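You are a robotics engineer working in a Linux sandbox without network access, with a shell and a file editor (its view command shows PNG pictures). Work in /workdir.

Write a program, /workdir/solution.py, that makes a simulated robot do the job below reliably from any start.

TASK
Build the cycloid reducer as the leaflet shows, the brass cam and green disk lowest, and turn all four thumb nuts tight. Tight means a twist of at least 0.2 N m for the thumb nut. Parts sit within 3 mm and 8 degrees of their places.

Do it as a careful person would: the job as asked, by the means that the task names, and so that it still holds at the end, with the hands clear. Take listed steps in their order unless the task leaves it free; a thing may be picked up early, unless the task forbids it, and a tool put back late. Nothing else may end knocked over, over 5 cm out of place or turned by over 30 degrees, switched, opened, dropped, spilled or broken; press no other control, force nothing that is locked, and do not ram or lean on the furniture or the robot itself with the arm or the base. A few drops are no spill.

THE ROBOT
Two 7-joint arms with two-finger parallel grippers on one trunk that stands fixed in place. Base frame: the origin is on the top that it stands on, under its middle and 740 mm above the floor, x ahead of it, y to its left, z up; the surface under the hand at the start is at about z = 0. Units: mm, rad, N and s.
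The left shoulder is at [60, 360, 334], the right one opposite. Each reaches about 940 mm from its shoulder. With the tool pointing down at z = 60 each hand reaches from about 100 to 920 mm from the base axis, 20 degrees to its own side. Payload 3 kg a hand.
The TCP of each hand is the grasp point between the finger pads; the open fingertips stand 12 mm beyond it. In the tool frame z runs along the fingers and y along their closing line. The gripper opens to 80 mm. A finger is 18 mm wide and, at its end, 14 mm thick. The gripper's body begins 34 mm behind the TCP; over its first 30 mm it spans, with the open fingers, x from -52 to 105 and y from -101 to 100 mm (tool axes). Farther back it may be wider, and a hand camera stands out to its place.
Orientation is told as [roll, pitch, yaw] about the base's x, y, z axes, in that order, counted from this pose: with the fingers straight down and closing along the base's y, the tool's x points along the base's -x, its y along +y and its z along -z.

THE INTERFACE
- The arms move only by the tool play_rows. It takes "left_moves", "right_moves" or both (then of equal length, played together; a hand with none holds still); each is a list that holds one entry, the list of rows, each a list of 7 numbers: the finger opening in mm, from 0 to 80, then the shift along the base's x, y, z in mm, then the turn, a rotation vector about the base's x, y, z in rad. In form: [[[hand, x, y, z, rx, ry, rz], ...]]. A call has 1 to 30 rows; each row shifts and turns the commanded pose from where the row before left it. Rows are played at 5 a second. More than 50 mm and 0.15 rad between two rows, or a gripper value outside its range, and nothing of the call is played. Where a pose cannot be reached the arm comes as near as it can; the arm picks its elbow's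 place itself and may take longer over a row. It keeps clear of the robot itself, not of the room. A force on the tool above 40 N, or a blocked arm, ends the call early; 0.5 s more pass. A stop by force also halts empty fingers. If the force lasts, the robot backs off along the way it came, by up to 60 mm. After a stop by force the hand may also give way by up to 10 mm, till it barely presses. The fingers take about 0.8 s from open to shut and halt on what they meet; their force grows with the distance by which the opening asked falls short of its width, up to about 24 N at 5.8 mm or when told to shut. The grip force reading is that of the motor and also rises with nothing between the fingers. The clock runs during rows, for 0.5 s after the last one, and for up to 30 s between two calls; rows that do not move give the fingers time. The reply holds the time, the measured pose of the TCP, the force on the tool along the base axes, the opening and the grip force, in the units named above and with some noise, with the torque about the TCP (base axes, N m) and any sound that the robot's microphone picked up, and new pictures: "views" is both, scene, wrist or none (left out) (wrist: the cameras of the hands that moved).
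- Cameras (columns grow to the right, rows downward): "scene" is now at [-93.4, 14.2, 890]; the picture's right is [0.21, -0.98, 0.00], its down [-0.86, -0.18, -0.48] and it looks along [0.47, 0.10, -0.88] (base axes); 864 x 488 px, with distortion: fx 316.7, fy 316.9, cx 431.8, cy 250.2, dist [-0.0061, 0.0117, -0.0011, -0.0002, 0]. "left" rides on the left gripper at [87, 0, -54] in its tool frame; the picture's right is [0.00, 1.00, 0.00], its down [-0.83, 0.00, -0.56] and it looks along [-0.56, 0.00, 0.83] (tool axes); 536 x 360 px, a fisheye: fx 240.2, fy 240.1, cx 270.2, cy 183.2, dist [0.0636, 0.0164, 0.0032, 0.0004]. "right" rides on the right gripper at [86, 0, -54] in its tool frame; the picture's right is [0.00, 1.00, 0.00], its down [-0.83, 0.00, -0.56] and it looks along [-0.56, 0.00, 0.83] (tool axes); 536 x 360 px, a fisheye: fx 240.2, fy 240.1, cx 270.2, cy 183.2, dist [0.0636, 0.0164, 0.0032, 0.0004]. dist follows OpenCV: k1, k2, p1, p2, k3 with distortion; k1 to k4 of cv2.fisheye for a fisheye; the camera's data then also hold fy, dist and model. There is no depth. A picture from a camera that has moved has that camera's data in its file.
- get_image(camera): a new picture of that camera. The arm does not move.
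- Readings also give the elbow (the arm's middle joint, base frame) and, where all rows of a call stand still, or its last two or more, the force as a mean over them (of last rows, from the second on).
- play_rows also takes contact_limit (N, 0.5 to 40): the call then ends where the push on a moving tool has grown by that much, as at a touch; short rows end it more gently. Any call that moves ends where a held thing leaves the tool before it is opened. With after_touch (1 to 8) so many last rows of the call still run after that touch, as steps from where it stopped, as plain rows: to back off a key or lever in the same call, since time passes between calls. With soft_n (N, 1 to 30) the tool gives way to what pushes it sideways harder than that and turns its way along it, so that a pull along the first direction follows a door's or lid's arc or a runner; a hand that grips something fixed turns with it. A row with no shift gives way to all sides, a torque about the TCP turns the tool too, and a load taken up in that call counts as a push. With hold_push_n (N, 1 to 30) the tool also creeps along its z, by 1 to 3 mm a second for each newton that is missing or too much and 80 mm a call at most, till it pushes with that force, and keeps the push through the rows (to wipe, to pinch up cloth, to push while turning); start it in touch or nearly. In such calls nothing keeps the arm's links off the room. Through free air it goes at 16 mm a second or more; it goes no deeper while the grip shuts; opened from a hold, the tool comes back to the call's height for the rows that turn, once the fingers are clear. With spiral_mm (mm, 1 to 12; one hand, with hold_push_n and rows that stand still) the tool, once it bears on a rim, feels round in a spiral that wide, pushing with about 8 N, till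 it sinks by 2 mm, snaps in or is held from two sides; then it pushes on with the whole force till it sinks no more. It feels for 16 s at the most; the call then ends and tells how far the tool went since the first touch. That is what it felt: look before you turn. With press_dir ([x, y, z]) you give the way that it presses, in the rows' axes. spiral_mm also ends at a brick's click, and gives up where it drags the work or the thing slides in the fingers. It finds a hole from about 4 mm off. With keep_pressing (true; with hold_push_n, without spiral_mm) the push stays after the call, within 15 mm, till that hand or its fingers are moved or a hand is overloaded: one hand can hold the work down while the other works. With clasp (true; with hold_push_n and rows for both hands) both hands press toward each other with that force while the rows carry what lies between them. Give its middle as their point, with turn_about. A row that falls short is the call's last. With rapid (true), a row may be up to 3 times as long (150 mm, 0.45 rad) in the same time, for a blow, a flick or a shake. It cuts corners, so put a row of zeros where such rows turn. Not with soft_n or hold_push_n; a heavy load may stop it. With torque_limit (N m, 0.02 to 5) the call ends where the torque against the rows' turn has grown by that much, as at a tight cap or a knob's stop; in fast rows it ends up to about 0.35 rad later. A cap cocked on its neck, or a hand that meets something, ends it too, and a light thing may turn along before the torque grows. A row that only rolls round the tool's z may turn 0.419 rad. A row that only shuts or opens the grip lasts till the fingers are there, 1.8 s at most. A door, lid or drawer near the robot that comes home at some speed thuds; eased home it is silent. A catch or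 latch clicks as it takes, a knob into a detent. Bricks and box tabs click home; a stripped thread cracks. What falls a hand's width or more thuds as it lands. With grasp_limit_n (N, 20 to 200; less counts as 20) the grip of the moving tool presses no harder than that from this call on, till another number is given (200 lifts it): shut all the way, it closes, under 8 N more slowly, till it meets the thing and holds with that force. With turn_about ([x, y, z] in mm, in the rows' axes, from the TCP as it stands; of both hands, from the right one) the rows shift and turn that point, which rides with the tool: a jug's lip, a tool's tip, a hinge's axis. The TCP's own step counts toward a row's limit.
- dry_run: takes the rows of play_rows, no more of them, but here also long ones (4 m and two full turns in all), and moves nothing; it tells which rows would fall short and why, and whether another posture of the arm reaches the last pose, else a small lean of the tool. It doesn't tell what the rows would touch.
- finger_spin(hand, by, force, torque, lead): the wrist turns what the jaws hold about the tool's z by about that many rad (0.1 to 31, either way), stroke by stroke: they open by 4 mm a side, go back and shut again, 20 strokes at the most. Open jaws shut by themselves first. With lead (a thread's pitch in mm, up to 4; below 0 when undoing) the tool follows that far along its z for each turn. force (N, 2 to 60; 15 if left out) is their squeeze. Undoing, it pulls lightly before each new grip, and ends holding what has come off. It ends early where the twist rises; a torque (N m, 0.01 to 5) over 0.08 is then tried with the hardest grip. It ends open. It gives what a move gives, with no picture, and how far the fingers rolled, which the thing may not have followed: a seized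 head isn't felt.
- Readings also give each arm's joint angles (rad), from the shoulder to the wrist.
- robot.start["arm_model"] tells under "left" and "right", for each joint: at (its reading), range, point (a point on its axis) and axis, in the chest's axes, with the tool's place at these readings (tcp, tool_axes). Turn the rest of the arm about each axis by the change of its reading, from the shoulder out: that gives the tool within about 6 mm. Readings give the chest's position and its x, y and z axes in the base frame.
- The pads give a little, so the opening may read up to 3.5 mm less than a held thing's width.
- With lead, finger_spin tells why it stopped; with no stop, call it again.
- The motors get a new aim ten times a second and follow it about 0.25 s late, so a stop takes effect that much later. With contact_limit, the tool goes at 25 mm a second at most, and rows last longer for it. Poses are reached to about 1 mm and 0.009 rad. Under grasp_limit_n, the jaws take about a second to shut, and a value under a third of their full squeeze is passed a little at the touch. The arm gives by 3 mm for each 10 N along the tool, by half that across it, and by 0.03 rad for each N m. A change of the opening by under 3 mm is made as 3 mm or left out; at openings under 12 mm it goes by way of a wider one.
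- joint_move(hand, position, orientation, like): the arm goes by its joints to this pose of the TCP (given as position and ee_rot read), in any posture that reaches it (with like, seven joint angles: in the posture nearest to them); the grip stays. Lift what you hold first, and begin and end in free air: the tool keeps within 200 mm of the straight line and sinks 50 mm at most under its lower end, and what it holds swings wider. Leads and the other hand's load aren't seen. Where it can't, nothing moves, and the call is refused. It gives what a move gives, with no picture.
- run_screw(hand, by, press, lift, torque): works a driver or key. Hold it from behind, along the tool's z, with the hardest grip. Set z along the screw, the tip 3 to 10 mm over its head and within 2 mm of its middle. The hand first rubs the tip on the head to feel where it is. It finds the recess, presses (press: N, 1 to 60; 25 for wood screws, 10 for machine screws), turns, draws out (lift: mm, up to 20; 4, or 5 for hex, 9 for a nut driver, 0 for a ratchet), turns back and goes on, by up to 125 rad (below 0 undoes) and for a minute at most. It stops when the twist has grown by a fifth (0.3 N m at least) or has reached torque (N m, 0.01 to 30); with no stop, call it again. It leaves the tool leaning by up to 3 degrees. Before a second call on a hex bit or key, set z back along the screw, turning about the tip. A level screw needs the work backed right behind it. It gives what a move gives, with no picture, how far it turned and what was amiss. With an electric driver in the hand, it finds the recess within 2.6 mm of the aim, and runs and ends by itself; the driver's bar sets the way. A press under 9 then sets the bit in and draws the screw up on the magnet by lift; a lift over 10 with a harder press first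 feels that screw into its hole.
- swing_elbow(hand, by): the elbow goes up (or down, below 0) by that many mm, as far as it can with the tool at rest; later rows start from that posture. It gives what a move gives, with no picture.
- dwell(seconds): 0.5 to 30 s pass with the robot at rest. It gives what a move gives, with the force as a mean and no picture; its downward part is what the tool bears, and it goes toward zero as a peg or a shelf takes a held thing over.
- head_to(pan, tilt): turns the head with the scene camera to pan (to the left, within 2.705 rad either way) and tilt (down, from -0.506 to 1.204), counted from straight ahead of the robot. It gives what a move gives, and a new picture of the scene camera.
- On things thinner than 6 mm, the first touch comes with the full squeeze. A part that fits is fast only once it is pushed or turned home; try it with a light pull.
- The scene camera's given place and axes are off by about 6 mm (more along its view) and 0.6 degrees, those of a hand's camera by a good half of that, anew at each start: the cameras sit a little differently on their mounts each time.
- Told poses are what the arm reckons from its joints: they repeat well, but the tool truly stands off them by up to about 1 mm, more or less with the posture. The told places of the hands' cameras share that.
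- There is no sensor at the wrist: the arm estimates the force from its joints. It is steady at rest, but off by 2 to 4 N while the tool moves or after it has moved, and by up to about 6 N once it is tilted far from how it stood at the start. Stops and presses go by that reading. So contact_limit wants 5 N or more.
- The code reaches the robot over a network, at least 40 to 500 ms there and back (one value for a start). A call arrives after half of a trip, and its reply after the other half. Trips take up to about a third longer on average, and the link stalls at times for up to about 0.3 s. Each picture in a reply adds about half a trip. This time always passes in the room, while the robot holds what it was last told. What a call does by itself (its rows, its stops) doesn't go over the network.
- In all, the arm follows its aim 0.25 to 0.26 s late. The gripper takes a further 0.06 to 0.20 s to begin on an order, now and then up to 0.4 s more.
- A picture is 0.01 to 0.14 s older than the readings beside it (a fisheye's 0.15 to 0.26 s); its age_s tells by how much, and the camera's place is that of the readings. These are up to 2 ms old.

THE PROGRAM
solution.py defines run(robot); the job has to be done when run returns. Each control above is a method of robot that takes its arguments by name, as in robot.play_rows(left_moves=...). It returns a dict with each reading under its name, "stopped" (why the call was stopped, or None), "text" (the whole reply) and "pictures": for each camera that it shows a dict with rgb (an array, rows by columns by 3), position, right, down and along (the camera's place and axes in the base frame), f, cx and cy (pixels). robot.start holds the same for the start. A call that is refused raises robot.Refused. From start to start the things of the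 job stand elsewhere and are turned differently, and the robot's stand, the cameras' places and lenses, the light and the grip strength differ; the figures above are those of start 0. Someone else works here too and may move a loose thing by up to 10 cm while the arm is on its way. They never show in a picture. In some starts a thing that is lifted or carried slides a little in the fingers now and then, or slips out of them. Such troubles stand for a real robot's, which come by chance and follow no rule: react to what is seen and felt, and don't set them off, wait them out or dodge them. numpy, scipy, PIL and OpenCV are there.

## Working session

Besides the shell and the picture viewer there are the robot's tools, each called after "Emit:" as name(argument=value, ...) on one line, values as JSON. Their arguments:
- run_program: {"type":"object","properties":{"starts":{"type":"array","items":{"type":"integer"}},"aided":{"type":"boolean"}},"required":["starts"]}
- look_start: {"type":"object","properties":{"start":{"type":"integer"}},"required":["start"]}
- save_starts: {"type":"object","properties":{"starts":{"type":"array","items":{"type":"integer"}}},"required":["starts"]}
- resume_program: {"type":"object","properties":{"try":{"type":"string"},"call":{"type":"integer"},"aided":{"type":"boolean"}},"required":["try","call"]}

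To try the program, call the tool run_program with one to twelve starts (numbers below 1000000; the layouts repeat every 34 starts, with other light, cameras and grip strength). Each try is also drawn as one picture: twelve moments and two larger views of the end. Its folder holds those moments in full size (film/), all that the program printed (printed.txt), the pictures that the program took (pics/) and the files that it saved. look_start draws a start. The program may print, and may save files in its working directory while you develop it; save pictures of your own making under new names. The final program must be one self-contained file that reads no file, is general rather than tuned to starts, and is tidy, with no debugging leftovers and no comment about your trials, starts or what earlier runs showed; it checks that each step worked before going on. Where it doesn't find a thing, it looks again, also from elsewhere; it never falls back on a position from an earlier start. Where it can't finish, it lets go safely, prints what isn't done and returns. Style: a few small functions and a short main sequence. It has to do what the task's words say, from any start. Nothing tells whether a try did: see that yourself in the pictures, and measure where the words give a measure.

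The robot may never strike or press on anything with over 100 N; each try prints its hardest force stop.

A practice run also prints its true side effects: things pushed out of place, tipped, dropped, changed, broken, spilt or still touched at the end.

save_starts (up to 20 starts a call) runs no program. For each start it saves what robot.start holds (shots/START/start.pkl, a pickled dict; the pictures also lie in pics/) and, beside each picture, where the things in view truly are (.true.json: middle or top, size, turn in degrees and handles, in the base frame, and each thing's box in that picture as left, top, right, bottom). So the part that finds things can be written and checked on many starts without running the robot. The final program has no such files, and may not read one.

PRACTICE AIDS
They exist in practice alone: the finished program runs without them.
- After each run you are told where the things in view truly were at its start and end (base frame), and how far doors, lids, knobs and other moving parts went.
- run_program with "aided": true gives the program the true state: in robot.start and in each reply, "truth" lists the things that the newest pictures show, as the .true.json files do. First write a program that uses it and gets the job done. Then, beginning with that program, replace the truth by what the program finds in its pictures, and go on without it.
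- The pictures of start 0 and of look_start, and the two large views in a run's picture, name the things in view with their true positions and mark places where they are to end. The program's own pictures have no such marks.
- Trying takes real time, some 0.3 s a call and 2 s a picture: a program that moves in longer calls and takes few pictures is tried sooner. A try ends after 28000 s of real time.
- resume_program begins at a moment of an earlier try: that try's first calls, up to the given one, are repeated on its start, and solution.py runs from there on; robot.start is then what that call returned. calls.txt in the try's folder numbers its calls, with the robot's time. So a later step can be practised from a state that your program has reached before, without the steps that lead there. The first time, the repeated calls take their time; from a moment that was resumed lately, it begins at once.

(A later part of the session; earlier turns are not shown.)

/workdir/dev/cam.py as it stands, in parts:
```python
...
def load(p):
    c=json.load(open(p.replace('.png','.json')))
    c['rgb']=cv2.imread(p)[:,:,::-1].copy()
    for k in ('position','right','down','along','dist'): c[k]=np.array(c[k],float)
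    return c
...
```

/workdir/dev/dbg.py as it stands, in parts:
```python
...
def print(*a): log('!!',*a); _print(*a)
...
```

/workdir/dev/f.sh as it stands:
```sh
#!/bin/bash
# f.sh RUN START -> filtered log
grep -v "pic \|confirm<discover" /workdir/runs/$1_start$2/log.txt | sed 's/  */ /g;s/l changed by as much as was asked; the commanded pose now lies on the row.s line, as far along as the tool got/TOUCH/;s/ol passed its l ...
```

```bash
cd /workdir; for s in 19 26; do echo "=== $s"; dev/f.sh 043 $s | grep -B22 -A6 "not on its seat" | cut -c1-200; done; for s in 22 32; do echo "=== $s"; dev/f.sh 043 $s | grep -B14 -A30 "not on its seat" | grep -v joint_move | cut -c1-200; done
```

```text
=== 19
 > install GREEN DISK call 192
 > grasp right green disk [332.6 231.9 -0. ] tilt 0.00 grip [0] polar [681.6 64.7 17. 33.2 0. -0. ] call 197
 feel_to [ 0.1 -0.4 0.3 0.2 0.1 -0.2] r [ 352. 255.5 52.3] F [-0.3 -0.5 0.7] w 46.0 el 25 
 fit confirm<close_in green disk 0.82 [ 0.3 -0.5 -0. 0. 0. 0.1] at [333.8 231.1 -0. ]
 fit confirm<close_in green disk 0.80 [-0.1 0.2 -0.1 0. 0. -0. ] at [333.7 231.3 -0.1]
 feel_to [ 0.5 -0.4 0.4 0.2 0. -0.2] r [ 352.6 255.3 27.3] F [-0.8 0.8 0.3] w 46.0 el 28 
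 feel_to [ 0.5 -0.5 -0.1 0.2 0. -0.2] r [ 352.6 255.2 16.8] F [ 0.4 -0.2 0.2] w 46.0 el 28 
 grip r [ 352.5 255.2 16.9] F [ 0.3 -0.2 0.1] w 35.2 el 28 
 fit inspect green disk 0.64 [-0.2 -0.7 -0.6 -0.1 -0. 1.2] at [ 0.1 30.9 17.5]
 fit inspect green disk 0.71 [-0.1 -0. -0.2 0.4 0.2 0.1] at [ 0.1 31. 17.8]
 fit inspect green disk 0.69 [-0.1 -0.1 -0.2 0.3 0.4 0. ] at [ 0.2 31.1 17.7]
 fit inspect green disk 0.69 [-0. -0. -0. 0.1 -0. -0.1] at [ 0.2 31.1 17.7]
 fit true_seat BASE 0.71 [ 1. -0.7 0.6 -0.1 0. -0.4] at [ 310.2 49.2 0.2]
 feel_to [ 0.9 -0.3 0.3 0.4 -0.1 0. ] r [ 323.9 17.8 110.5] F [ 1.9 -0.8 0.2] w 35.2 el 40 
 best_of check_seat green disk [3]/9
 fit check_seat green disk 0.33 [-0.4 0.5 -0.9 0.4 2.3 -0.2] at [ 310.6 46.6 86.3]
 joint_move right [1.194, 0.056, -0.227, 2.529, 0.019, 0.557, 0.531] None
 joint_move right [0.962, 0.054, 0.002, 2.529, -0.005, 0.557, 0.548] None
 best_of check_seat green disk [3]/9
 fit check_seat green disk 0.33 [ 0.3 0. -0. -0.9 2.5 -0. ] at [ 310.2 45.9 87.2]
 best_of check_seat green disk [3]/9
 fit check_seat green disk 0.33 [ 0.3 0.1 -0. -0.5 2.6 0.1] at [ 310.3 45.9 87.2]
!! Trying again: the green disk is not on its seat.
 > install GREEN DISK call 225
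 fit confirm<notice steel cam 0.36 [ 0.5 -0.6 -0. -0. 0. -1.7] at [189.5 36.4 -0. ]
 joint_move right [0.96, -0.093, 0.084, 2.548, 0.014, 0.688, 0.527] None
 tilted green disk 0.84 [ 310.4 45. 89.8] tilt 0.17 call 241
 tilted green disk 0.83 [ 310.4 45. 89.8] tilt 0.17 call 241
 tilted green disk 0.36 [ 308.8 47.7 84.3] tilt 0.63 call 241
=== 26
!! Trying again: the green disk is gone.
 > install GREEN DISK call 294
 > grasp left green disk [ 95.6 -114.7 0. ] tilt 0.00 grip [0] polar [489.1 -82.5 17. 18.2 0. -0. ] call 299
 feel_to [-0.7 0.4 0.8 0. -0.1 -0.3] l [ 123.5 -123.6 52.8] F [ 0.5 -2.5 -2.2] w 46.0 el 23 
 fit confirm<close_in green disk 0.80 [-0.1 0. 0. -0. -0. 0. ] at [ 96. -113.1 0.1]
 fit confirm<close_in green disk 0.76 [ 0. 0.4 0. -0. -0. -0. ] at [ 95.6 -113.6 0.1]
 feel_to [-0.1 0.4 0.2 -0. -0.1 -0.3] l [ 124.4 -123.2 27.3] F [-1.1 -3.5 -1.7] w 46.0 el 24 
 feel_to [-0.1 0.6 0.9 0.1 -0.2 -0.3] l [ 124.4 -123. 18. ] F [ 0.5 -3.1 -1. ] w 46.0 el 24 
 grip l [ 124.4 -123. 18. ] F [ 0.3 -3.2 -1. ] w 35.4 el 24 
 fit inspect green disk 0.58 [-0.9 1.1 -0.3 0.1 0. -0.2] at [ 0.7 -30.7 18.2]
 fit inspect green disk 0.72 [ 0.1 -0.4 -0. -0.5 -0.2 0.1] at [ 1.3 -30.7 18.2]
 fit inspect green disk 0.77 [-0. 0.1 0.2 -0. 0.2 -0.1] at [ 1.4 -30.7 18. ]
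 fit true_seat BASE 0.70 [ 0.1 -0.4 0.2 0.1 -0.1 -0.3] at [ 310. -150.1 0.4]
 feel_to [ 0. 0.3 -0.2 -0.3 0.1 -0.2] l [ 321.7 -181.2 110.4] F [-1.6 -1.9 -1.5] w 35.4 el 31 
 best_of check_seat green disk [3]/9
 fit check_seat green disk 0.34 [ 0.2 -0.4 -0.6 0.3 -0.1 0.2] at [ 309.5 -153.4 86.8]
 joint_move left [1.148, 0.387, -0.028, 2.033, 0.012, 0.714, -1.592] None
 best_of check_seat green disk [3]/9
 fit check_seat green disk 0.30 [ 0.1 -0.1 -0.3 0.8 0.6 -0.6] at [ 309.8 -153.3 87.1]
 joint_move left [1.126, 0.312, -0.009, 2.135, 0.01, 0.695, 0.407] None
 best_of check_seat green disk [3]/9
 fit check_seat green disk 0.30 [ 0.1 -0.2 -0.3 0.7 0.6 -0.3] at [ 309.8 -153.3 87.2]
!! Trying again: the green disk is not on its seat.
 > install GREEN DISK call 327
 joint_move left [1.079, 0.304, 0.04, 2.15, -0.019, 0.688, -1.97] None
 tilted green disk 0.90 [ 307.6 -153.8 90.6] tilt 0.15 call 343
 tilted green disk 0.90 [ 307.6 -153.8 90.6] tilt 0.15 call 343
 tilted green disk 0.31 [ 302.7 -150.4 94.7] tilt 0.77 call 343
 tilted green disk 0.26 [ 312.6 -150.2 91.7] tilt 0.91 call 343
=== 22
 feel_to [-0.1 -0.4 0.1 0.3 0. 0.2] l [ 528.7 427.1 27.2] F [-0.4 2.8 0.9] w 46.1 el 19 
 feel_to [-0.1 0.1 -0.1 0.3 0. 0.2] l [ 528.7 427.6 17. ] F [-0.5 2.6 0.6] w 46.1 el 20 
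 grip l [ 528.7 427.6 17. ] F [-0.2 2.1 0.8] w 35.5 el 18 
 fit inspect yellow disk 0.72 [-0.3 0.3 -0.8 -0.2 -0.1 -0.5] at [ 0.3 -30.9 17.8]
 fit inspect yellow disk 0.76 [-0. 0.1 -0.1 -0.2 0.1 -0. ] at [ 0.3 -30.9 17.9]
 fit inspect yellow disk 0.79 [ 0. 0.1 -0.1 0. 0.1 0. ] at [ 0.3 -30.9 17.9]
 fit true_seat BASE 0.69 [-0.2 0.1 -0.1 0.1 0.1 0.1] at [309.8 50.5 -0.1]
 feel_to [ 0.5 -0.2 1.6 -0.4 0.1 -0. ] l [ 323.9 81.1 112.4] F [-1.1 4.5 7.2] w 35.5 el 1 
 best_of check_seat yellow disk [3]/6
 fit check_seat yellow disk 0.36 [ 0.2 -0.1 0.3 1.1 0.4 0.3] at [ 310.1 53.5 96.2]
 best_of check_seat yellow disk [3]/6
 fit check_seat yellow disk 0.39 [ 0.2 0. 0.5 1.7 0.4 0.2] at [ 310. 53.6 96.4]
 best_of check_seat yellow disk [3]/6
 fit check_seat yellow disk 0.38 [ 0.2 -0.1 0.2 1.9 0.7 -0.1] at [ 310.2 53.5 96.1]
!! Trying again: the yellow disk is not on its seat.
 > install YELLOW DISK call 243
 tilted yellow disk 0.73 [ 311. 53.5 98.9] tilt 0.15 call 258
 tilted yellow disk 0.72 [ 311.1 53.6 98.8] tilt 0.16 call 258
 tilted yellow disk 0.34 [ 306.8 55.5 90.1] tilt 0.62 call 258
 tilted yellow disk 0.37 [ 325.7 42.4 77.2] tilt 1.59 call 258
 > grasp left yellow disk [ 310.4 53.7 94.4] tilt 0.15 grip [0] polar [374.3 -53.4 115.9 -3.9 -5.7 6.7] call 261
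 feel_to [-0.5 0.2 0.4 -0.1 -0.1 -0.2] l [ 287.2 59.6 152.6] F [-0.6 2.2 -0.1] w 45.5 el 6 
 fit confirm<close_in yellow disk 0.94 [-0. 0.5 -0.8 -0.1 0.2 0.1] at [ 310.3 55.2 94.9]
 fit confirm<close_in yellow disk 0.82 [-0.2 0.5 -0.2 0.6 0. -0.1] at [ 310.3 54.7 94.7]
 feel_to [-0.6 0.2 -0.1 0.2 0. 0.1] l [ 283. 60.8 126.3] F [-0.2 1.7 -0.2] w 45.5 el 0 
 feel_to [-0.1 -0.1 -0.1 0.2 0. 0.1] l [ 283.5 60.5 116.3] F [ 0.2 2.2 -0.4] w 45.5 el 4 
 grip l [ 283.3 60.1 116.3] F [-0.9 -0.1 -0.2] w 35.5 el 4 
 fit inspect yellow disk 0.82 [-0.1 0.1 -0.7 0.6 0.5 1.7] at [ 0.5 30.9 17.5]
 fit inspect yellow disk 0.87 [-0. 0.1 -0.1 0.1 -0.1 0.1] at [ 0.4 30.9 17.6]
 fit true_seat BASE 0.46 [ 0.2 0.5 -0.3 0.1 0.1 0. ] at [310.3 51. -0.3]
 feel_to [-0.3 -0.3 2.5 -0.3 -0.1 -0.3] l [ 323.6 81.1 113. ] F [-0.2 2. 1.7] w 35.5 el 1 TOUCH
 press_in l [ 325.5 81.5 107.6] F [ 0. 1.2 1.3] w 35.5 el 5 SANK
 best_of check_seat yellow disk [0]/6
 fit check_seat yellow disk 0.93 [ 0.7 -1.8 0.8 0.1 0.3 0.2] at [ 312.3 53.7 87.4]
 < install cpu 42
 > install FLANGE call 282
 > grasp left flange [ 456.8 -147.9 -0. ] tilt 0.00 grip [0] polar [644.5 -52. 43.5 8.2 -0. 0. ] call 285
 feel_to [-0.3 -0.4 0.1 0.2 0.2 0. ] l [ 456.7 -148. 78.5] F [ 0.8 2.4 0. ] w 52.6 el 19 
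 fit confirm<close_in flange 0.75 [ 0.1 0. -0. -0. 0. -0.6] at [ 457. -147.7 -0.1]
 fit confirm<close_in flange 0.74 [-0. -0. -0. -0. 0. -0.3] at [ 457. -147.6 -0.1]
 feel_to [-0.3 -0.2 0.2 0.1 0.2 -0.1] l [ 456.7 -147.9 53.6] F [-0.1 1.1 0.6] w 52.6 el 19 
 feel_to [-0.5 -0.4 0.1 0.1 0.2 -0.1] l [ 456.5 -148.1 43.5] F [ 0.7 1.6 0.4] w 52.6 el 19 
 grip l [ 456.5 -148.1 43.6] F [ 1.1 1.5 0.4] w 39.6 el 19 
=== 32
 feel_to [-0.3 -0.1 -1.1 0.2 -0. -0.4] l [ 409.2 199.2 38.7] F [ 1.4 1.2 1.6] w 45.6 el 7 
 feel_to [-0.2 -0.3 -0.6 0.2 -0. -0.4] l [ 409.3 199. 29.2] F [ 1.7 0. 1. ] w 45.6 el 6 
 grip l [ 409.2 199.1 29.1] F [ 1.2 -0.3 1.5] w 35.8 el 6 
 fit inspect yellow disk 0.82 [-0.2 -0.3 -0.7 -0.4 0.1 -0.7] at [ 0.7 30.8 17. ]
 fit inspect yellow disk 0.87 [-0.1 0. -0.1 -0.2 0.1 0. ] at [ 0.7 30.9 17. ]
 fit true_seat BASE 0.75 [-0. -1.1 -0.1 -0.1 -0.1 0.3] at [310.5 48.8 -0. ]
 feel_to [-0. -0.3 2.2 0. -0.1 -0.3] l [ 323. 79.7 112.2] F [ 2.4 1.3 1.8] w 35.8 el 0 TOUCH
 best_of check_seat yellow disk [3]/6
 fit check_seat yellow disk 0.37 [-0.3 -0.1 -0.1 0. -1.7 0.1] at [ 310.3 51.5 95.8]
 best_of check_seat yellow disk [3]/6
 fit check_seat yellow disk 0.42 [-0.3 -0.1 0. -0.5 -1.3 -0.2] at [ 310.3 51.6 96. ]
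 best_of check_seat yellow disk [3]/6
 fit check_seat yellow disk 0.39 [-0.3 -0.3 -0.1 -0.3 -1.7 0.2] at [ 310.5 51.5 95.8]
!! Trying again: the yellow disk is not on its seat.
 > install YELLOW DISK call 366
 tilted yellow disk 0.82 [ 309.3 50.5 99.2] tilt 0.16 call 382
 tilted yellow disk 0.81 [ 309.3 50.6 99.2] tilt 0.16 call 382
 tilted yellow disk 0.42 [ 308.6 47. 91.9] tilt 0.70 call 382
 tilted yellow disk 0.40 [ 305.6 62.7 110.9] tilt 1.70 call 382
 > grasp right yellow disk [ 309.6 51.2 94.8] tilt 0.16 grip [0] polar [508.2 58.9 116.4 48.6 0.7 -9. ] call 387
 feel_to [-0.1 0.3 1.3 0.1 0.1 0.3] r [ 321.6 72.6 154.8] F [ 1. -0.1 -0.9] w 45.5 el 13 
 fit confirm<close_in yellow disk 0.93 [-0.5 1.1 -1.3 0.3 0.3 0.1] at [ 310.9 51.9 95.5]
 fit confirm<close_in yellow disk 0.85 [ 0. -0.7 -0.1 0.4 0.2 -0. ] at [ 310.6 52.1 95.5]
 feel_to [-0.4 0.3 0.9 0. -0.3 0.1] r [ 323.1 76.5 128.2] F [ 0.7 -0.3 0.1] w 45.5 el 20 
 feel_to [ 0.1 0.1 1.1 0. -0.3 0.1] r [ 323.6 76.3 118.4] F [ 0.4 -0.3 -0.6] w 45.5 el 22 
 grip r [ 323.7 76.3 118.4] F [ 0.6 -0.2 -0.5] w 35.7 el 22 
 fit inspect yellow disk 0.79 [ 0.3 -1.2 -0.6 -0.2 -0.3 0.3] at [ 0.9 30.7 18.5]
 fit inspect yellow disk 0.84 [-0. -0. -0. -0. -0. 0.] at [ 0.9 30.7 18.6]
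 fit true_seat BASE 0.71 [ 0.7 0.5 0.1 0. -0.1 -0.1] at [ 311.2 50.4 0.2]
 feel_to [ 0.3 -0. 2.3 -0. 0. 0.1] r [ 324.1 81.3 114. ] F [-1.6 0.1 4.5] w 35.8 el 5 
 best_of check_seat yellow disk [0]/6
 fit check_seat yellow disk 0.94 [-0. -1. 0.7 0.2 0.4 -0.4] at [ 312. 52.9 87.9]
 < install cpu 32
 > install FLANGE call 408
 > grasp right flange [ 492.8 -145.3 -0.1] tilt 0.00 grip [0] polar [482.9 26.4 43.4 -17.7 0. 0. ] call 410
 feel_to [-0.1 0. -0.5 -0.2 0.2 -0.2] r [ 493.3 -144.9 77.9] F [ 0.6 0.6 -0.5] w 52.8 el 28 
 fit confirm<close_in flange 0.73 [-0.1 -0.3 0. 0. 0. -0.7] at [ 493.3 -145.2 -0.1]
 fit confirm<close_in flange 0.77 [-0. 0.1 0. 0. 0. 0.9] at [ 493.3 -145.1 -0.1]
 feel_to [-0.4 0.8 0.1 -0.1 0.1 0. ] r [ 493. -144.4 53.5] F [-0.5 1.3 -1.2] w 52.8 el 32 
 feel_to [-0.4 0.6 -0.3 -0.2 0.2 0. ] r [ 493. -144.6 43.1] F [-0.1 0.6 -0.9] w 52.8 el 32 
```

```bash
cd /workdir; grep -c "not on its seat" runs/0{39,40,41}_start*/log.txt | grep -v ":0"; echo "=== 27"; dev/f.sh 043 27 | grep -v joint_move | awk '/install STEEL/{f=1} f' | cut -c1-170 | head -90
```

```text
runs/039_start3/log.txt:1
runs/039_start59/log.txt:1
runs/041_start12/log.txt:1
=== 27
 > install STEEL CAM call 250
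 > grasp right steel cam [ 433.4 157. 0. ] tilt 0.00 grip [0] polar [637.7 54.2 14.5 127.4 0. -0. ] call 252
 feel_to [ 0.2 -0.4 -0.9 0.3 0.1 -0.2] r [ 433.1 157.1 48.6] F [-1.3 -0.7 1.1] w 41.6 el 25 
 fit confirm<close_in steel cam 0.70 [-0.1 0.1 0. 0. -0. 2.5] at [ 433.8 158.1 0. ]
 fit confirm<close_in steel cam 0.72 [ 0.4 -0. -0. 0. -0. 1.2] at [433.5 157.9 -0. ]
 feel_to [-0.2 -0.1 -0.6 0.3 0.1 -0.4] r [ 433.3 157.8 23.9] F [ 0.2 -0.6 0.4] w 41.6 el 28 
 feel_to [ 0.1 -0. 0. 0.3 0.1 -0.4] r [ 433.6 157.9 14.5] F [ 0.3 0.6 1.9] w 41.6 el 28 
 grip r [ 433.6 158.1 14.3] F [ 0.9 0.8 1.3] w 29.0 el 29 
 fit inspect steel cam 0.68 [ 0.1 -0.3 -0.2 0.2 -0.8 1.6] at [-0.4 -0.1 14.5]
 fit inspect steel cam 0.79 [-0.4 0.1 0.5 -0.2 -1.4 4.2] at [-2.9 -0.1 16.1]
 best_of inspect steel cam [42]/79
 fit inspect steel cam 0.77 [-0.3 0.1 0.2 0. 0. 2.2] at [-2.6 -0.1 15.9]
 move FAILED <follow r [ 417.4 152.3 109.7] F [ 0.4 0.4 0.3] w 0.0 el 17 stopped in row 4 (right hand): the held thing left the tool; the commanded pose is now the measur
!! Trying again: the part slipped out of the fingers.
 > install STEEL CAM call 267
 tilted steel cam 0.17 [ 217.6 154.7 26.4] tilt 0.15 call 288
 tilted steel cam 0.15 [ 223.4 154.9 26.3] tilt 0.64 call 288
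 tilted steel cam 0.13 [ 220.6 155.8 24.7] tilt 0.87 call 288
 tilted steel cam 0.15 [ 228.7 154.2 3.7] tilt 1.60 call 288
 tilted steel cam 0.46 [ 578.6 132.3 6.3] tilt 0.35 call 304
 tilted steel cam 0.58 [ 581.3 134.3 0.6] tilt 0.54 call 304
 tilted steel cam 0.64 [572.7 117.9 -3.1] tilt 1.05 call 304
 tilted steel cam 0.64 [572. 115.6 -2.7] tilt 1.09 call 304
 tilted steel cam 0.33 [ 281.8 -182. 16.5] tilt 0.48 call 316
 tilted steel cam 0.28 [ 279.8 -185.1 12.7] tilt 0.78 call 316
 tilted steel cam 0.33 [ 279.8 -184.9 12.4] tilt 0.91 call 316
 tilted steel cam 0.35 [ 280.5 -187.5 10.6] tilt 1.44 call 316
 reaches NO travel [ 29.8 103.6 198.2] fall short: row 12, 13, 14 (row 12: the arm would meet the other arm; short by 6.0 mm and 0.122 rad; no clear posture re r [ 103.4 
 reaches NO travel [ 33.5 206.3 183.9] fall short: row 18, 19, 20, 21 (row 18: the arm would meet the other arm; short by 11.0 mm and 0.017 rad; no clear postu r [ 499.4 
 fit confirm<notice roller 0.53 [-0.3 -0.2 0. 0. 0. -0. ] at [ 174.7 -140.9 0. ]
 fit confirm<notice roller 0.54 [-0.1 -0.4 -0. 0. 0. 0. ] at [ 283.3 -237.5 6. ]
 tilted steel cam 0.00 [ 200. 171.7 8.3] tilt 0.48 call 561
 tilted steel cam 0.00 [ 205. 175.5 3.2] tilt 0.90 call 561
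 tilted steel cam 0.00 [ 206.2 176.8 2. ] tilt 0.96 call 561
 tilted steel cam 0.01 [ 207.6 170.3 27. ] tilt 1.40 call 561
 tilted steel cam 0.11 [ 378.5 22. 20.4] tilt 0.54 call 576
 tilted steel cam 0.20 [ 382.1 23.5 10.1] tilt 0.90 call 576
 tilted steel cam 0.26 [ 378.2 23.7 19.7] tilt 0.90 call 576
 tilted steel cam 0.26 [ 377.8 26.1 21.8] tilt 1.41 call 576
 reaches NO travel [ 86.8 160.8 130.1] fall short: row 20, 21 (row 20: the arm would meet the other arm; short by 16.0 mm and 0.07 rad; no clear posture reache r [ 424.6 
 reaches NO travel [ 125.6 175.2 127.3] fall short: row 9, 10, 11 (row 9: the arm would meet the other arm; short by 210.0 mm and 0.105 rad; another posture of r [ 120.2 
 tilted steel cam 0.00 [101.2 164.2 -6.8] tilt 0.21 call 594
 tilted steel cam 0.00 [ 97.5 161.7 2. ] tilt 1.01 call 594
 tilted steel cam 0.00 [ 100. 158. 4.5] tilt 0.94 call 594
 tilted steel cam 0.00 [ 92.5 155.5 9.5] tilt 1.17 call 594
 tilted steel cam 0.28 [ 277.6 -186.8 21.3] tilt 0.20 call 610
 tilted steel cam 0.33 [ 278.8 -181.8 12.5] tilt 0.56 call 610
 tilted steel cam 0.46 [ 286.8 -185.5 -5. ] tilt 0.85 call 610
 tilted steel cam 0.38 [ 285.1 -184.5 -3.5] tilt 1.86 call 610
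 tilted steel cam 0.33 [ 253.6 104.3 83.1] tilt 0.29 call 624
 tilted steel cam 0.41 [ 253.3 102.6 83.7] tilt 0.75 call 624
 tilted steel cam 0.47 [ 246.8 100.6 74.1] tilt 1.10 call 624
 tilted steel cam 0.37 [ 252.3 103.2 82.7] tilt 1.30 call 624
 tilted steel cam 0.27 [ 257.3 -234.5 3.2] tilt 0.10 call 638
 tilted steel cam 0.37 [ 263.7 -235.7 0. ] tilt 0.22 call 638
 tilted steel cam 0.27 [ 280.2 -235. 9.1] tilt 0.97 call 638
 tilted steel cam 0.31 [ 276.2 -236.1 8.9] tilt 1.35 call 638
!! STUCK the steel cam was not found
```

```bash
cd /workdir; echo "=== 22"; dev/f.sh 043 22 | grep -v joint_move | awk '/install FLANGE/{f=1} f' | cut -c1-190 | grep -v "feel_to\|close_in" | head -90
```

```text
=== 22
 > install FLANGE call 282
 > grasp left flange [ 456.8 -147.9 -0. ] tilt 0.00 grip [0] polar [644.5 -52. 43.5 8.2 -0. 0. ] call 285
 grip l [ 456.5 -148.1 43.6] F [ 1.1 1.5 0.4] w 39.6 el 19 
 fit inspect flange 0.74 [ 1. 0.2 -0.1 0.3 -0.2 -1.2] at [-0.7 0.2 43.8]
 fit inspect flange 0.73 [ 0.2 -0.1 -0. -0.1 -0.2 -0.9] at [-0.8 0. 43.9]
 best_of inspect flange [4]/28
 fit inspect flange 0.78 [ 0.2 -0. -0. -0.1 -0.2 0.3] at [-0.8 0. 43.8]
 SOUND None
 grip l [359.3 -15.1 207.5] F [-0.1 3.4 0.9] w 0.0 el 1 
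 DROP [359.3 -15.1 207.5] base [310. 50.5 -0. ]
!! Trying again: dropped on purpose.
 > install FLANGE call 300
 > grasp left flange [ 170.9 -113.5 -0. ] tilt 0.00 grip [0] polar [486.2 -76.8 43.5 16.9 0. 0. ] call 305
 fit confirm<notice bearing 0.51 [ 0.1 0.1 -0. 0. -0. 0. ] at [ 95.3 -96.5 0. ]
 fit confirm<notice roller 0.46 [ 0. 0.1 0. -0. 0. -0. ] at [213.7 -39.8 0. ]
 grip l [ 170.1 -113.5 43.4] F [ 0.5 0.8 0.7] w 39.4 el 9 
 fit inspect flange 0.67 [ 0.4 0.8 -0.2 -0.2 -0.4 -0.1] at [-0.7 -0.6 43.6]
 fit inspect flange 0.73 [-0.1 0.5 -0.1 0.4 0.2 -0. ] at [-0.9 -0.1 43.7]
 best_of inspect flange [5]/28
 fit inspect flange 0.77 [-0.2 0.4 -0.1 0.3 0.2 0.8] at [-0.9 -0.1 43.7]
 fit inspect flange 0.73 [-0.1 -0.1 0. -0.2 0.1 0.1] at [-0.8 -0.2 43.7]
 fit inspect flange 0.72 [-0. -0.1 0. -0.1 0. 0.1] at [-0.7 -0.2 43.7]
 best_of inspect flange [14]/28
 fit inspect flange 0.72 [-0. -0.1 0. -0.1 0. 0.1] at [-0.7 -0.2 43.7]
 fit true_seat BASE 0.72 [ 0.7 0.5 -0.1 -0. -0. 0.1] at [310.7 51. -0.1]
 best_of check_seat flange [0]/8
 fit check_seat flange 0.60 [-0.6 -0.5 -1.1 -0.4 0.5 -0.2] at [ 311.4 51.4 78.8]
 > install BEARING call 325
 > grasp left bearing [ 95.3 -96.5 0. ] tilt 0.00 grip [0] polar [457.8 -85.6 15. 29.3 -0. 0. ] call 327
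 grip l [ 93.1 -94.9 14.7] F [ 0. 0.9 1.4] w 51.1 el 66 
 fit inspect bearing 0.65 [ 1.2 -0.1 -0.4 -0.1 -0.5 -0. ] at [-1.5 0.2 15.1]
 fit inspect bearing 0.67 [-1.1 -0.2 0.6 0.3 1.6 -0. ] at [-4.1 0. 16.4]
 grip l [ 310.1 51.8 174.9] F [ 0.2 0.9 -0.2] w 0.0 el 24 
 DROP [ 310.1 51.8 174.9] base [310. 50.5 -0. ]
!! Trying again: dropped on purpose.
 > install BEARING call 345
 fit confirm<notice roller 0.54 [-0. 0. 0. -0. -0. -0.] at [198. 159. -0.]
 reaches NO travel [ 32.3 -130.5 197.5] fall short: row 11, 12, 13, 14, 15 (row 11: the arm would meet the other arm; short by 15.0 mm and 0.017 rad; no clear p l [ 101.1 3.8 175.9] F [ 0.2 
 fit confirm<notice roller 0.53 [-0.1 -0.6 0. 0. -0. -0. ] at [ 386. -320.8 0. ]
 fit confirm<notice roller 0.54 [ 0.5 0.2 0. 0. 0. 0. ] at [ 385.4 -323.2 0. ]
 tilted bearing 0.23 [ 247.4 48.7 103.5] tilt 0.14 call 565
 tilted bearing 0.20 [ 242.1 79.1 92.7] tilt 0.64 call 565
 tilted bearing 0.29 [ 238.5 48.1 97.5] tilt 1.16 call 565
 tilted bearing 0.30 [ 248.6 81.7 92.6] tilt 1.41 call 565
 reaches NO travel [-89.4 29.8 110.6] fall short: row 17, 18, 19, 20, 21 (row 17: the arm would meet the robot's body; short by 29.0 mm and 0.052 rad; another r [ 499.6 -360.2 559.4] F [-0.4
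 reaches NO travel [-88.7 -50.1 123.1] fall short: row 19, 22 (row 19: the arm would meet the robot's body; short by 19.0 mm and 0.017 rad; another posture of l [ 499.6 359.6 561. ] F [ 1.4 
 move FAILED <follow r [ 228. 109.5 129.1] F [-1.9 0.9 0.7] w 38.0 el 9 HIT 40 N  [1.124, 0.279, 0.103, 2.248, -0.042, 0.826, -0.787]
 tilted bearing 0.17 [229.3 90.1 -3. ] tilt 0.52 call 584
 tilted bearing 0.19 [ 227. 90.4 0.3] tilt 0.77 call 584
 tilted bearing 0.20 [ 224.3 90. 15.8] tilt 1.26 call 584
 tilted bearing 0.20 [ 230.5 90.4 15.5] tilt 1.52 call 584
 tilted bearing 0.45 [584. -70.6 7.6] tilt 0.52 call 596
 tilted bearing 0.39 [585.8 -79.6 24.1] tilt 0.73 call 596
 tilted bearing 0.42 [586.3 -78.7 23.8] tilt 0.98 call 596
 tilted bearing 0.37 [595.7 -67.5 22.3] tilt 1.42 call 596
!! STUCK the bearing was not found
```

```bash
cd /workdir; echo "=== 21"; dev/f.sh 043 21 | grep -B12 -A8 "HIT" | cut -c1-190; dev/f.sh 043 21 | awk '/install NUT/{f=1} f' | grep -v "joint_move\|feel_to\|close_in" | cut -c1-190 | head -90; grep "pic " runs/043_start27/log.txt | awk '$2>260 && $2<300' | tr '\n' ' '; grep "pic " runs/043_start22/log.txt | awk '$2>340 && $2<360' | tr '\n' ' '
```

```text
=== 21
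 tilted nut 0.32 [ 260.3 122.8 71.1] tilt 1.52 call 759
 joint_move left [0.939, -0.223, 0.026, 2.625, 0.021, 1.143, 0.538] None
 joint_move left [1.173, 0.628, 0.049, 1.709, -0.04, 0.805, -2.1] None
 tilted nut 0.98 [ 263. -272.3 5.6] tilt 0.03 call 771
 tilted nut 0.98 [ 263. -272.3 5.5] tilt 0.04 call 771
 tilted nut 0.62 [ 262.4 -273.1 4.6] tilt 0.36 call 771
 tilted nut 0.68 [ 262.7 -272.6 5.1] tilt 1.06 call 771
 joint_move left [0.387, -0.349, -0.305, 1.831, -0.098, 1.649, 0.087] None
 joint_move left [0.005, -0.33, -0.005, 1.833, 0.003, 1.646, -0.005] None
 joint_move right [0.524, -0.017, 0.541, 2.438, 0.016, 0.717, 0.461] None
 joint_move right [0.906, 0.052, 0.3, 2.541, -0.03, 0.457, -0.054] None
 joint_move right [1.159, 0.051, 0.051, 2.541, 0.0, 0.457, -0.077] None
 move FAILED <follow r [ 241.2 69.6 131.4] F [ 0.4 -2. 4.3] w 37.4 el 2 HIT 40 N  [1.098, 0.105, 0.07, 2.646, -0.005, 0.182, -0.824]
 tilted nut 0.44 [ 257.4 102. 16. ] tilt 0.42 call 791
 tilted nut 0.58 [ 255.9 99.8 20.3] tilt 0.54 call 791
 tilted nut 0.61 [ 252.7 100.3 8.5] tilt 1.07 call 791
 tilted nut 0.49 [ 249.9 125.3 15.1] tilt 1.19 call 791
 joint_move left [-0.368, -0.052, -0.291, 2.751, -0.054, 0.637, -2.114] None
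 joint_move left [-0.62, -0.049, -0.037, 2.751, -0.031, 0.635, -2.129] None
 tilted nut 0.00 [315. 531.3 -1.5] tilt 0.48 call 805
 tilted nut 0.00 [315. 531.3 -1.5] tilt 0.41 call 805
 > install NUT call 385
 > grasp left nut [247.6 37.6 -0. ] tilt 0.00 grip [0] polar [373.1 -60. 16.4 140.4 14.3 1.3] call 387
 grip l [ 246.2 36.2 17.2] F [-1.9 0.7 1.2] w 24.6 el 142 
 fit inspect nut 0.99 [ 0.6 0.1 -0.5 -0.3 -0.4 -1.2] at [ 2.8 0.1 17.6]
 fit inspect nut 0.96 [ 1.1 -0. -0.4 0.1 0.3 0.8] at [ 1.8 0.1 18.3]
 fit true_seat BASE 0.65 [ 0.7 -0.3 -0.6 -0.1 -0. 0. ] at [310.9 149.5 -0.8]
 press_in l [ 367.8 94.5 134.3] F [ 0.8 0.4 2.4] w 24.6 el 11 SANK
 best_of check_seat nut [0]/4
 fit check_seat nut 0.97 [ 0.7 0.1 0.1 0.1 0.1 -0.4] at [ 367.6 92.1 115.9]
 > install NUT call 410
 > grasp right nut [456.1 7.1 -0. ] tilt 0.00 grip [0] polar [ 540.1 42.8 14.5 5.3 0. 0. ] call 414
 grip r [ 457.2 6.3 14. ] F [ 0.4 -1.5 0.7] w 24.6 el 30 
 fit inspect nut 0.95 [ 0.7 -0.3 -0.7 0.1 0.7 0.4] at [-1. 0. 14.7]
 grip r [ 253.5 205.7 183.4] F [ 1.7 -1.8 0.3] w 0.0 el 39 
 DROP [ 253.5 205.7 183.4] base [310.2 149.9 -0.2]
!! Trying again: dropped on purpose.
 > install NUT call 431
 > grasp right nut [355.1 325.2 -0. ] tilt 0.00 grip [0] polar [746. 66.7 14.5 12.3 0. -0. ] call 438
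 grip r [ 355.2 326.3 14.4] F [ 2. -0.1 -0.9] w 24.6 el 0 
 fit inspect nut 0.96 [ 0.4 -0.2 -0.6 0.2 -0.2 0.4] at [ 0.5 0. 15. ]
 fit inspect nut 0.94 [ 0.6 0.4 -0.4 0.3 0.2 1.4] at [-0.2 0. 15.4]
 fit true_seat BASE 0.86 [-0.6 0. -0.6 0.1 -0. 0.1] at [309.6 149.9 -0.8]
 best_of check_seat nut [2]/4
 fit check_seat nut 0.35 [ 0.3 -0.1 0.2 0. 0.3 -0.3] at [ 252.7 93.1 121.8]
 best_of check_seat nut [2]/4
 fit check_seat nut 0.34 [ 0.2 0. 0.5 -0. 0.1 -0.2] at [ 252.5 93. 122. ]
 best_of check_seat nut [2]/4
 fit check_seat nut 0.34 [ 0.2 0.1 0.3 -0.1 0.1 -0.3] at [ 252.4 93. 121.8]
!! Trying again: the nut is not on its seat.
 > install NUT call 469
 tilted nut 0.75 [ 366.9 92.8 122.2] tilt 0.02 call 490
 tilted nut 0.79 [ 367. 92.9 122.2] tilt 0.03 call 490
 tilted nut 0.56 [ 369.7 94.1 118.5] tilt 0.48 call 490
 tilted nut 0.48 [ 368.2 94.7 120.1] tilt 1.80 call 490
 tilted nut 0.39 [ 253.3 122.3 75.1] tilt 0.39 call 505
 tilted nut 0.45 [ 254. 123.4 77.4] tilt 0.69 call 505
 tilted nut 0.42 [ 253.1 122.3 77.7] tilt 0.89 call 505
 tilted nut 0.36 [ 255.4 120.7 75.9] tilt 1.63 call 505
 reaches NO travel [ 102.1 152.4 176.1] fall short: row 14 (row 14: the arm would meet the other arm; short by 12.0 mm and 0.087 rad; no clear posture reaches t r [309. -80.8 176. ] F [-0.5 
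 reaches NO travel [ 32.2 -170.9 192.5] fall short: row 20, 21 (row 20: the arm would meet the other arm; short by 43.0 mm and 0.017 rad; no clear posture reach l [ 507.7 406.4 180.6] F [ 0.
 reaches NO travel [ 108.3 -180.6 177.7] fall short: row 19 (row 19: the arm would meet the other arm; short by 21.0 mm and 0.035 rad; no clear posture reaches t l [ 507.7 406.4 180.6] F [ 0
 tilted nut 0.50 [ 366.8 92.7 119.4] tilt 0.24 call 737
 tilted nut 0.92 [ 367.7 92.6 121.8] tilt 0.03 call 737
 tilted nut 0.57 [ 367.6 92.4 122.5] tilt 0.82 call 737
 tilted nut 0.47 [ 368.7 88.9 117.9] tilt 1.63 call 737
 tilted nut 0.42 [ 370.4 91.9 117.5] tilt 0.25 call 748
 tilted nut 0.47 [ 370.1 92.1 118.7] tilt 0.32 call 748
 tilted nut 0.46 [ 369.7 92. 119.5] tilt 0.77 call 748
 tilted nut 0.59 [ 371.4 90.2 114.2] tilt 1.68 call 748
 tilted nut 0.28 [ 257.3 121.4 73.4] tilt 0.36 call 759
 tilted nut 0.26 [ 257. 121.8 72.9] tilt 0.33 call 759
 tilted nut 0.18 [ 256.3 120. 78.4] tilt 0.98 call 759
 tilted nut 0.32 [ 260.3 122.8 71.1] tilt 1.52 call 759
 tilted nut 0.98 [ 263. -272.3 5.6] tilt 0.03 call 771
 tilted nut 0.98 [ 263. -272.3 5.5] tilt 0.04 call 771
 tilted nut 0.62 [ 262.4 -273.1 4.6] tilt 0.36 call 771
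 tilted nut 0.68 [ 262.7 -272.6 5.1] tilt 1.06 call 771
 move FAILED <follow r [ 241.2 69.6 131.4] F [ 0.4 -2. 4.3] w 37.4 el 2 HIT 40 N  [1.098, 0.105, 0.07, 2.646, -0.005, 0.182, -0.824]
 tilted nut 0.44 [ 257.4 102. 16. ] tilt 0.42 call 791
 tilted nut 0.58 [ 255.9 99.8 20.3] tilt 0.54 call 791
 tilted nut 0.61 [ 252.7 100.3 8.5] tilt 1.07 call 791
 tilted nut 0.49 [ 249.9 125.3 15.1] tilt 1.19 call 791
 tilted nut 0.00 [315. 531.3 -1.5] tilt 0.48 call 805
 tilted nut 0.00 [315. 531.3 -1.5] tilt 0.41 call 805
 tilted nut 0.00 [ 313.8 535. 6. ] tilt 1.21 call 805
 tilted nut 0.00 [ 326.2 517.5 6. ] tilt 1.29 call 805
 > grasp right nut [ 447.7 -229.5 -0. ] tilt 0.00 grip [0] polar [409.2 18.6 14.5 -6. 0. -0. ] call 809
 grip r [ 446.4 -229.3 13. ] F [ 1.1 0.2 0.7] w 24.6 el 9 
 fit inspect nut 0.88 [ 0.4 0.4 -0.8 -0.2 0.4 1.6] at [-0.5 -0. 13.8]
 fit inspect nut 0.93 [ 0.7 0.3 -0.5 0.3 -0.5 -0.2] at [-1.3 -0. 14.3]
 fit true_seat BASE 0.80 [ 0. 0.1 -0.2 0. -0. 0.1] at [310.2 150. -0.4]
 best_of check_seat nut [0]/4
 fit check_seat nut 0.94 [ 0.3 0.5 -0.5 -0.1 -0.3 -0.3] at [ 366.7 207.3 115.7]
 < install cpu 412
 > tighten [ 367.2 206.8 116.3] call 831
 fit locate_nut nut 0.92 [ 0.1 0.4 -0.4 -0. 0. 2.2] at [ 366.9 207. 116.1]
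 spin (np.float64(18.0), 0.25) rolled 17.994 twist -2.60 r [ 366.8 207.3 128.6] F [ 0.4 0.6 0.5] w 39.4 el 3 
 spin (0.5, 0.22000000000000003) rolled 0.506 twist -2.32 r [ 366.9 207.2 128.5] F [ 2.2 -1.3 -0.5] w 39.8 el 5 
 fit locate_nut nut 0.85 [ 0.1 -0.2 -0.2 -0. 0. 2. ] at [ 367.1 207.1 112.6]
 > tighten [ 367.1 207.1 112.6] call 841
 fit locate_nut nut 0.95 [ 0. 0.3 0.3 -0. -0. -1.5] at [ 366.8 207.2 113. ]
 spin (np.float64(18.0), 0.25) rolled 17.994 twist -2.60 r [ 367.3 207.1 125.8] F [ 0.8 -1.2 -0.2] w 38.6 el 5 
 spin (0.5, 0.22000000000000003) rolled 0.506 twist -2.32 r [ 367.3 207.1 125.5] F [ 0.6 -0.6 0.1] w 39.4 el 2 
 fit locate_nut nut 0.87 [-0.3 -0.2 -0.1 0. -0. -0.7] at [ 366.8 206.9 109.7]
 > tighten [ 366.8 206.9 109.7] call 854
 fit locate_nut nut 0.84 [ 0. 0.1 -0.9 -0. -0. 1.7] at [ 366.8 206.9 110.3]
 spin (np.float64(11.550387803880003), 0.25) rolled 9.948 twist -0.92 r [ 367.3 207.5 124.3] F [-0.3 0.5 -0.3] w 39.8 el 26 
 spin (0.5, 0.22000000000000003) rolled 0.035 twist -0.98 r [ 367.4 207.6 124. ] F [ 0.3 -0.5 0.6] w 38.6 el 26 the twist at the wrist rose to the torque asked for
 spin (0.5, 0.32000000000000006) rolled 0.506 twist -1.47 r [ 367.5 207.4 123.8] F [-0.3 -0.4 0.4] w 38.6 el 18 
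 fit locate_nut nut 0.92 [ 0.2 0.2 -1. -0. 0. -3. ] at [ 366.9 207.2 109.5]
    pic 264 right     pic 271 right     pic 276 right     pic 279 right     pic 283 right     pic 288 right     pic 295 right     pic 349 left     pic 352 left     pic 355 left     pic 358 left 
```

```bash
cd /workdir; awk '/install NUT call 431/{f=1} /install NUT call 469/{f=0} f' runs/043_start21/log.txt | cut -c1-200; cat dev/pk.py
```

```text
  > install NUT call 431
    joint_move right [1.25, 0.328, -0.012, 2.039, 0.023, 0.764, -0.689] None
    pic 436 right
    fit confirm<discover nut 0.89 [ 0.6 -0.2 -0.   0.   0.  -0.4] at [355.1 325.2  -0. ]
  > grasp right nut [355.1 325.2  -0. ] tilt 0.00 grip [0] polar [746.   66.7  14.5  12.3   0.   -0. ] call 438
    pic 441 right
    feel_to [-0.3  0.4  0.2 -0.1  0.1  0.1] r [ 354.8  325.9   49.7] F [ 1.1 -0.5 -0.3] w 39.0 el 2 
    pic 443 right
    fit confirm<close_in nut 0.93 [-0.  -0.4 -0.   0.  -0.   0.6] at [355.5 325.4  -0. ]
    fit confirm<close_in nut 0.88 [ 0.   0.2 -0.   0.  -0.   0. ] at [355.3 325.5  -0. ]
    feel_to [-0.5  0.4  0.1 -0.1  0.1 -0.1] r [ 354.8  325.9   24.6] F [ 1.5 -1.2  0.3] w 39.0 el 1 
    feel_to [-0.1  0.8 -0.1 -0.1  0.1 -0.1] r [ 355.2  326.3   14.4] F [ 2.   0.1 -0.7] w 39.0 el 0 
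    grip  r [ 355.2  326.3   14.4] F [ 2.  -0.1 -0.9] w 24.6 el 0 
    pic 449 right
    fit inspect nut 0.96 [ 0.4 -0.2 -0.6  0.2 -0.2  0.4] at [  0.5   0.   15. ]
    pic 454 right
    fit inspect nut 0.94 [ 0.6  0.4 -0.4  0.3  0.2  1.4] at [-0.2  0.  15.4]
    fit true_seat BASE 0.86 [-0.6  0.  -0.6  0.1 -0.   0.1] at [309.6 149.9  -0.8]
    feel_to [-0.6  0.8 -0.1 -0.1 -0.2  0.3] r [ 251.9   93.4  130.9] F [ 1.  -2.4 -1. ] w 24.6 el 4 
    pic 459 right
    best_of check_seat nut [2]/4
    fit check_seat nut 0.35 [ 0.3 -0.1  0.2  0.   0.3 -0.3] at [ 252.7   93.1  121.8]
    pic 463 right
    best_of check_seat nut [2]/4
    fit check_seat nut 0.34 [ 0.2  0.   0.5 -0.   0.1 -0.2] at [ 252.5   93.   122. ]
    pic 469 right
    best_of check_seat nut [2]/4
    fit check_seat nut 0.34 [ 0.2  0.1  0.3 -0.1  0.1 -0.3] at [ 252.4   93.   121.8]
!! Trying again: the nut is not on its seat.
import cv2,glob,sys,numpy as np
# pk.py cols scale x0,y0,x1,y1 RUN_startN:call ...   -> pics/a.png ; call = program call number as in log.txt
c,k=int(sys.argv[1]),float(sys.argv[2]); box=list(map(int,sys.argv[3].split(','))); ims=[]
for a in sys.argv[4:]:
    run,calls=a.split(':'); d=f'/workdir/runs/{run}'
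    L=[l.split()[1] for l in open(d+'/log.txt') if l.startswith('    pic ')]
    fs=[f for f in sorted(glob.glob(d+'/pics/*.png')) if '/000_' not in f]
    for n in calls.split(','):
        f=fs[L.index(n)]; print(n,f)
        i=cv2.resize(np.clip(cv2.imread(f)[box[1]:box[3],box[0]:box[2]]*1.3,0,255).astype('uint8'),None,fx=k,fy=k,interpolation=cv2.INTER_CUBIC)
        cv2.putText(i,f'{run}:{n}',(5,15),0,.5,(0,255,255),1); ims.append(i)
while len(ims)%c: ims.append(ims[0]*0)
cv2.imwrite('/workdir/pics/a.png',np.vstack([np.hstack(ims[i:i+c]) for i in range(0,len(ims),c)]))
```

```bash
cd /workdir; python3 dev/pk.py 3 1.5 100,60,436,340 043_start21:443,454,459,463,469,490
```

```text
443 /workdir/runs/043_start21/pics/490_right.png
454 /workdir/runs/043_start21/pics/501_right.png
459 /workdir/runs/043_start21/pics/506_right.png
463 /workdir/runs/043_start21/pics/511_right.png
469 /workdir/runs/043_start21/pics/517_right.png
490 /workdir/runs/043_start21/pics/539_right.png
```

View /workdir/pics/a.png

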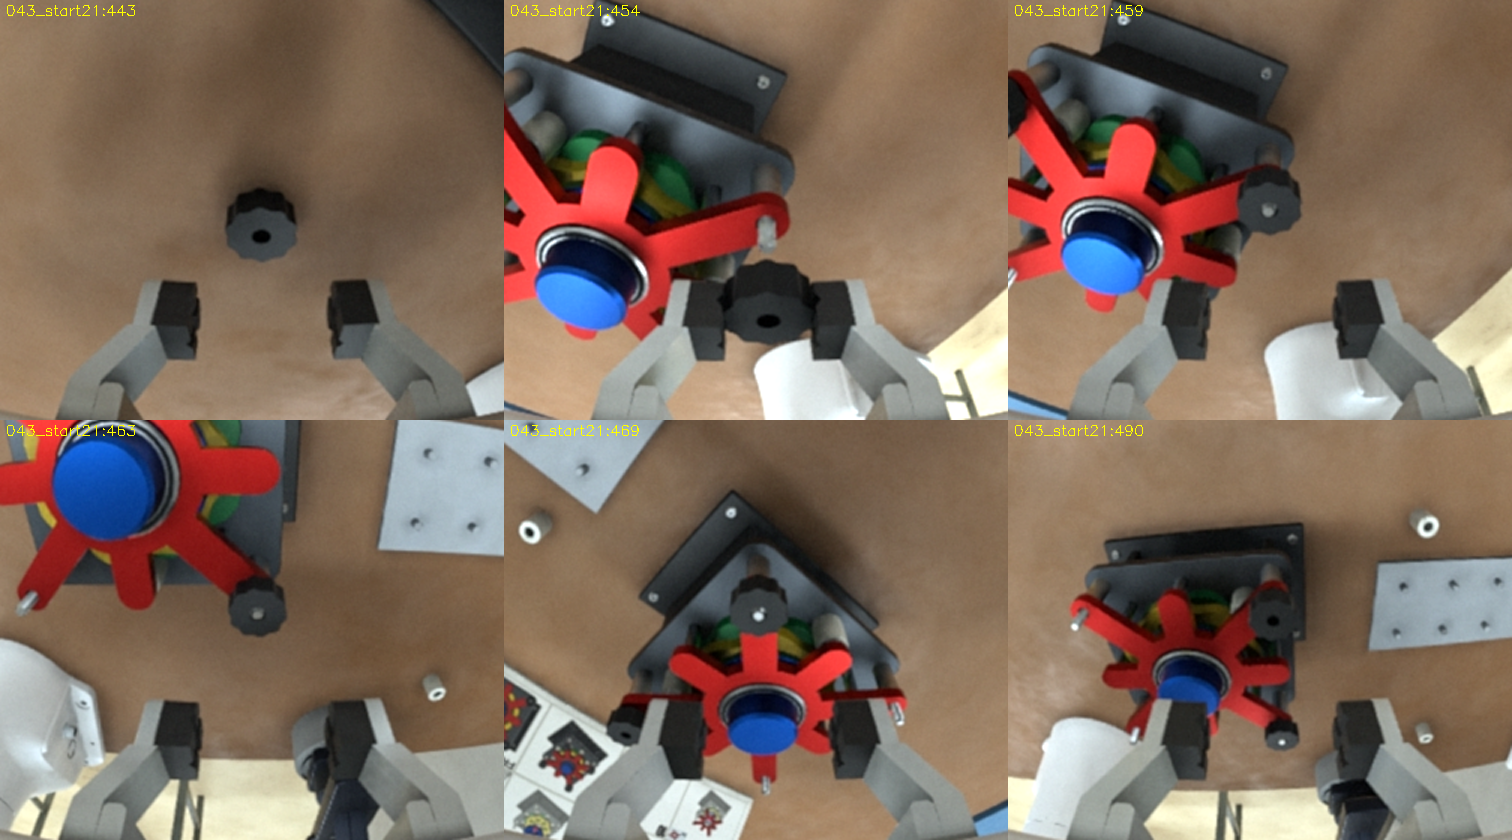

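```bash
cd /workdir; ls runs/043_start21 | grep -v state_; ls runs/043_start21/pics | sed -n 1,8p; ls runs/043_start21/pics/50[16]*; python3 -c "
import json
print(json.dumps(json.load(open('shots/21/pics/000_scene.true.json')),indent=0)[:1500].replace('\n',' '))"; grep -n "^5[01][0-9]\b" runs/043_start21/calls.txt | cut -c1-150
```

```text
calls.txt
film
film.png
log.txt
pics
printed.txt
solution.py
000_left.json
000_left.png
000_right.json
000_right.png
000_scene.json
000_scene.png
006_left.json
006_left.png
runs/043_start21/pics/501_right.json
runs/043_start21/pics/501_right.png
runs/043_start21/pics/506_right.json
runs/043_start21/pics/506_right.png
{ "time_s": 0.0, "things": [ { "name": "ring roller", "centre": [ 436.0, 167.0, 11.0 ], "size": [ 18.0, 18.0, 22.0 ], "yaw": -60.0, "tilt": 0, "foot_top_z": [ 0.0, 22.0 ], "box": [ 399, 206, 407, 216 ] }, { "name": "ring roller", "centre": [ 616.0, -99.0, 11.0 ], "size": [ 18.0, 18.0, 22.0 ], "yaw": 63.0, "tilt": 0, "foot_top_z": [ 0.0, 22.0 ], "box": [ 509, 163, 518, 173 ] }, { "name": "ring roller", "centre": [ 337.0, 31.0, 11.0 ], "size": [ 18.0, 18.0, 22.0 ], "yaw": 167.0, "tilt": 0, "foot_top_z": [ 0.0, 22.0 ], "box": [ 447, 249, 455, 259 ] }, { "name": "ring roller", "centre": [ 513.0, -88.0, 11.0 ], "size": [ 18.0, 18.0, 22.0 ], "yaw": 120.0, "tilt": 0, "foot_top_z": [ 0.0, 22.0 ], "box": [ 502, 195, 510, 205 ] }, { "name": "ring roller", "centre": [ 521.0, 194.0, 11.0 ], "size": [ 18.0, 18.0, 22.0 ], "yaw": -29.0, "tilt": 0, "foot_top_z": [ 0.0, 22.0 ], "box": [ 395, 177, 402, 187 ] }, { "name": "ring roller", "centre": [ 353.0, -302.0, 11.0 ], "size": [ 18.0, 18.0, 22.0 ], "yaw": -161.0, "tilt": 0, "foot_top_z": [ 0.0, 22.0 ], "box": [ 587, 263, 598, 273 ] }, { "name": "ring roller", "centre": [ 369.0, -34.0, 11.0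 ], "size": [ 18.0, 18.0, 22.0 ], "yaw": -165.0, "tilt": 0, "foot_top_z": [ 0.0, 22.0 ], "box": [ 476, 241, 484, 251 ] }, { "name": "ring roller", "centre": [ 80.0, -93.0, 11.0 ], "size": [ 18.0, 18.0, 22.0 ], "yaw": -124.0, "tilt": 0, "foot_top_z": [ 0.0, 22.0 ], "box": [ 488, 366, 498, 377 ] }, { "name": "brass cam", "centre": [ 463.0, 225.0, 5.0 ], "size"
500:500 845.1 s play_rows
501:501 846.2 s joint_move
502:502 848.1 s play_rows
503:503 849.1 s play_rows
504:504 862.8 s dry_run
505:505 864.4 s play_rows
506:506 865.4 s play_rows
507:507 866.3 s dry_run
508:508 868.3 s play_rows
509:509 870.4 s play_rows
510:510 871.6 s play_rows
511:511 872.7 s play_rows
512:512 884.7 s dry_run
513:513 886.7 s play_rows
514:514 888.8 s play_rows
515:515 890.0 s play_rows
516:516 891.0 s play_rows
517:517 892.0 s dry_run
518:518 894.1 s play_rows
519:519 896.2 s play_rows
```

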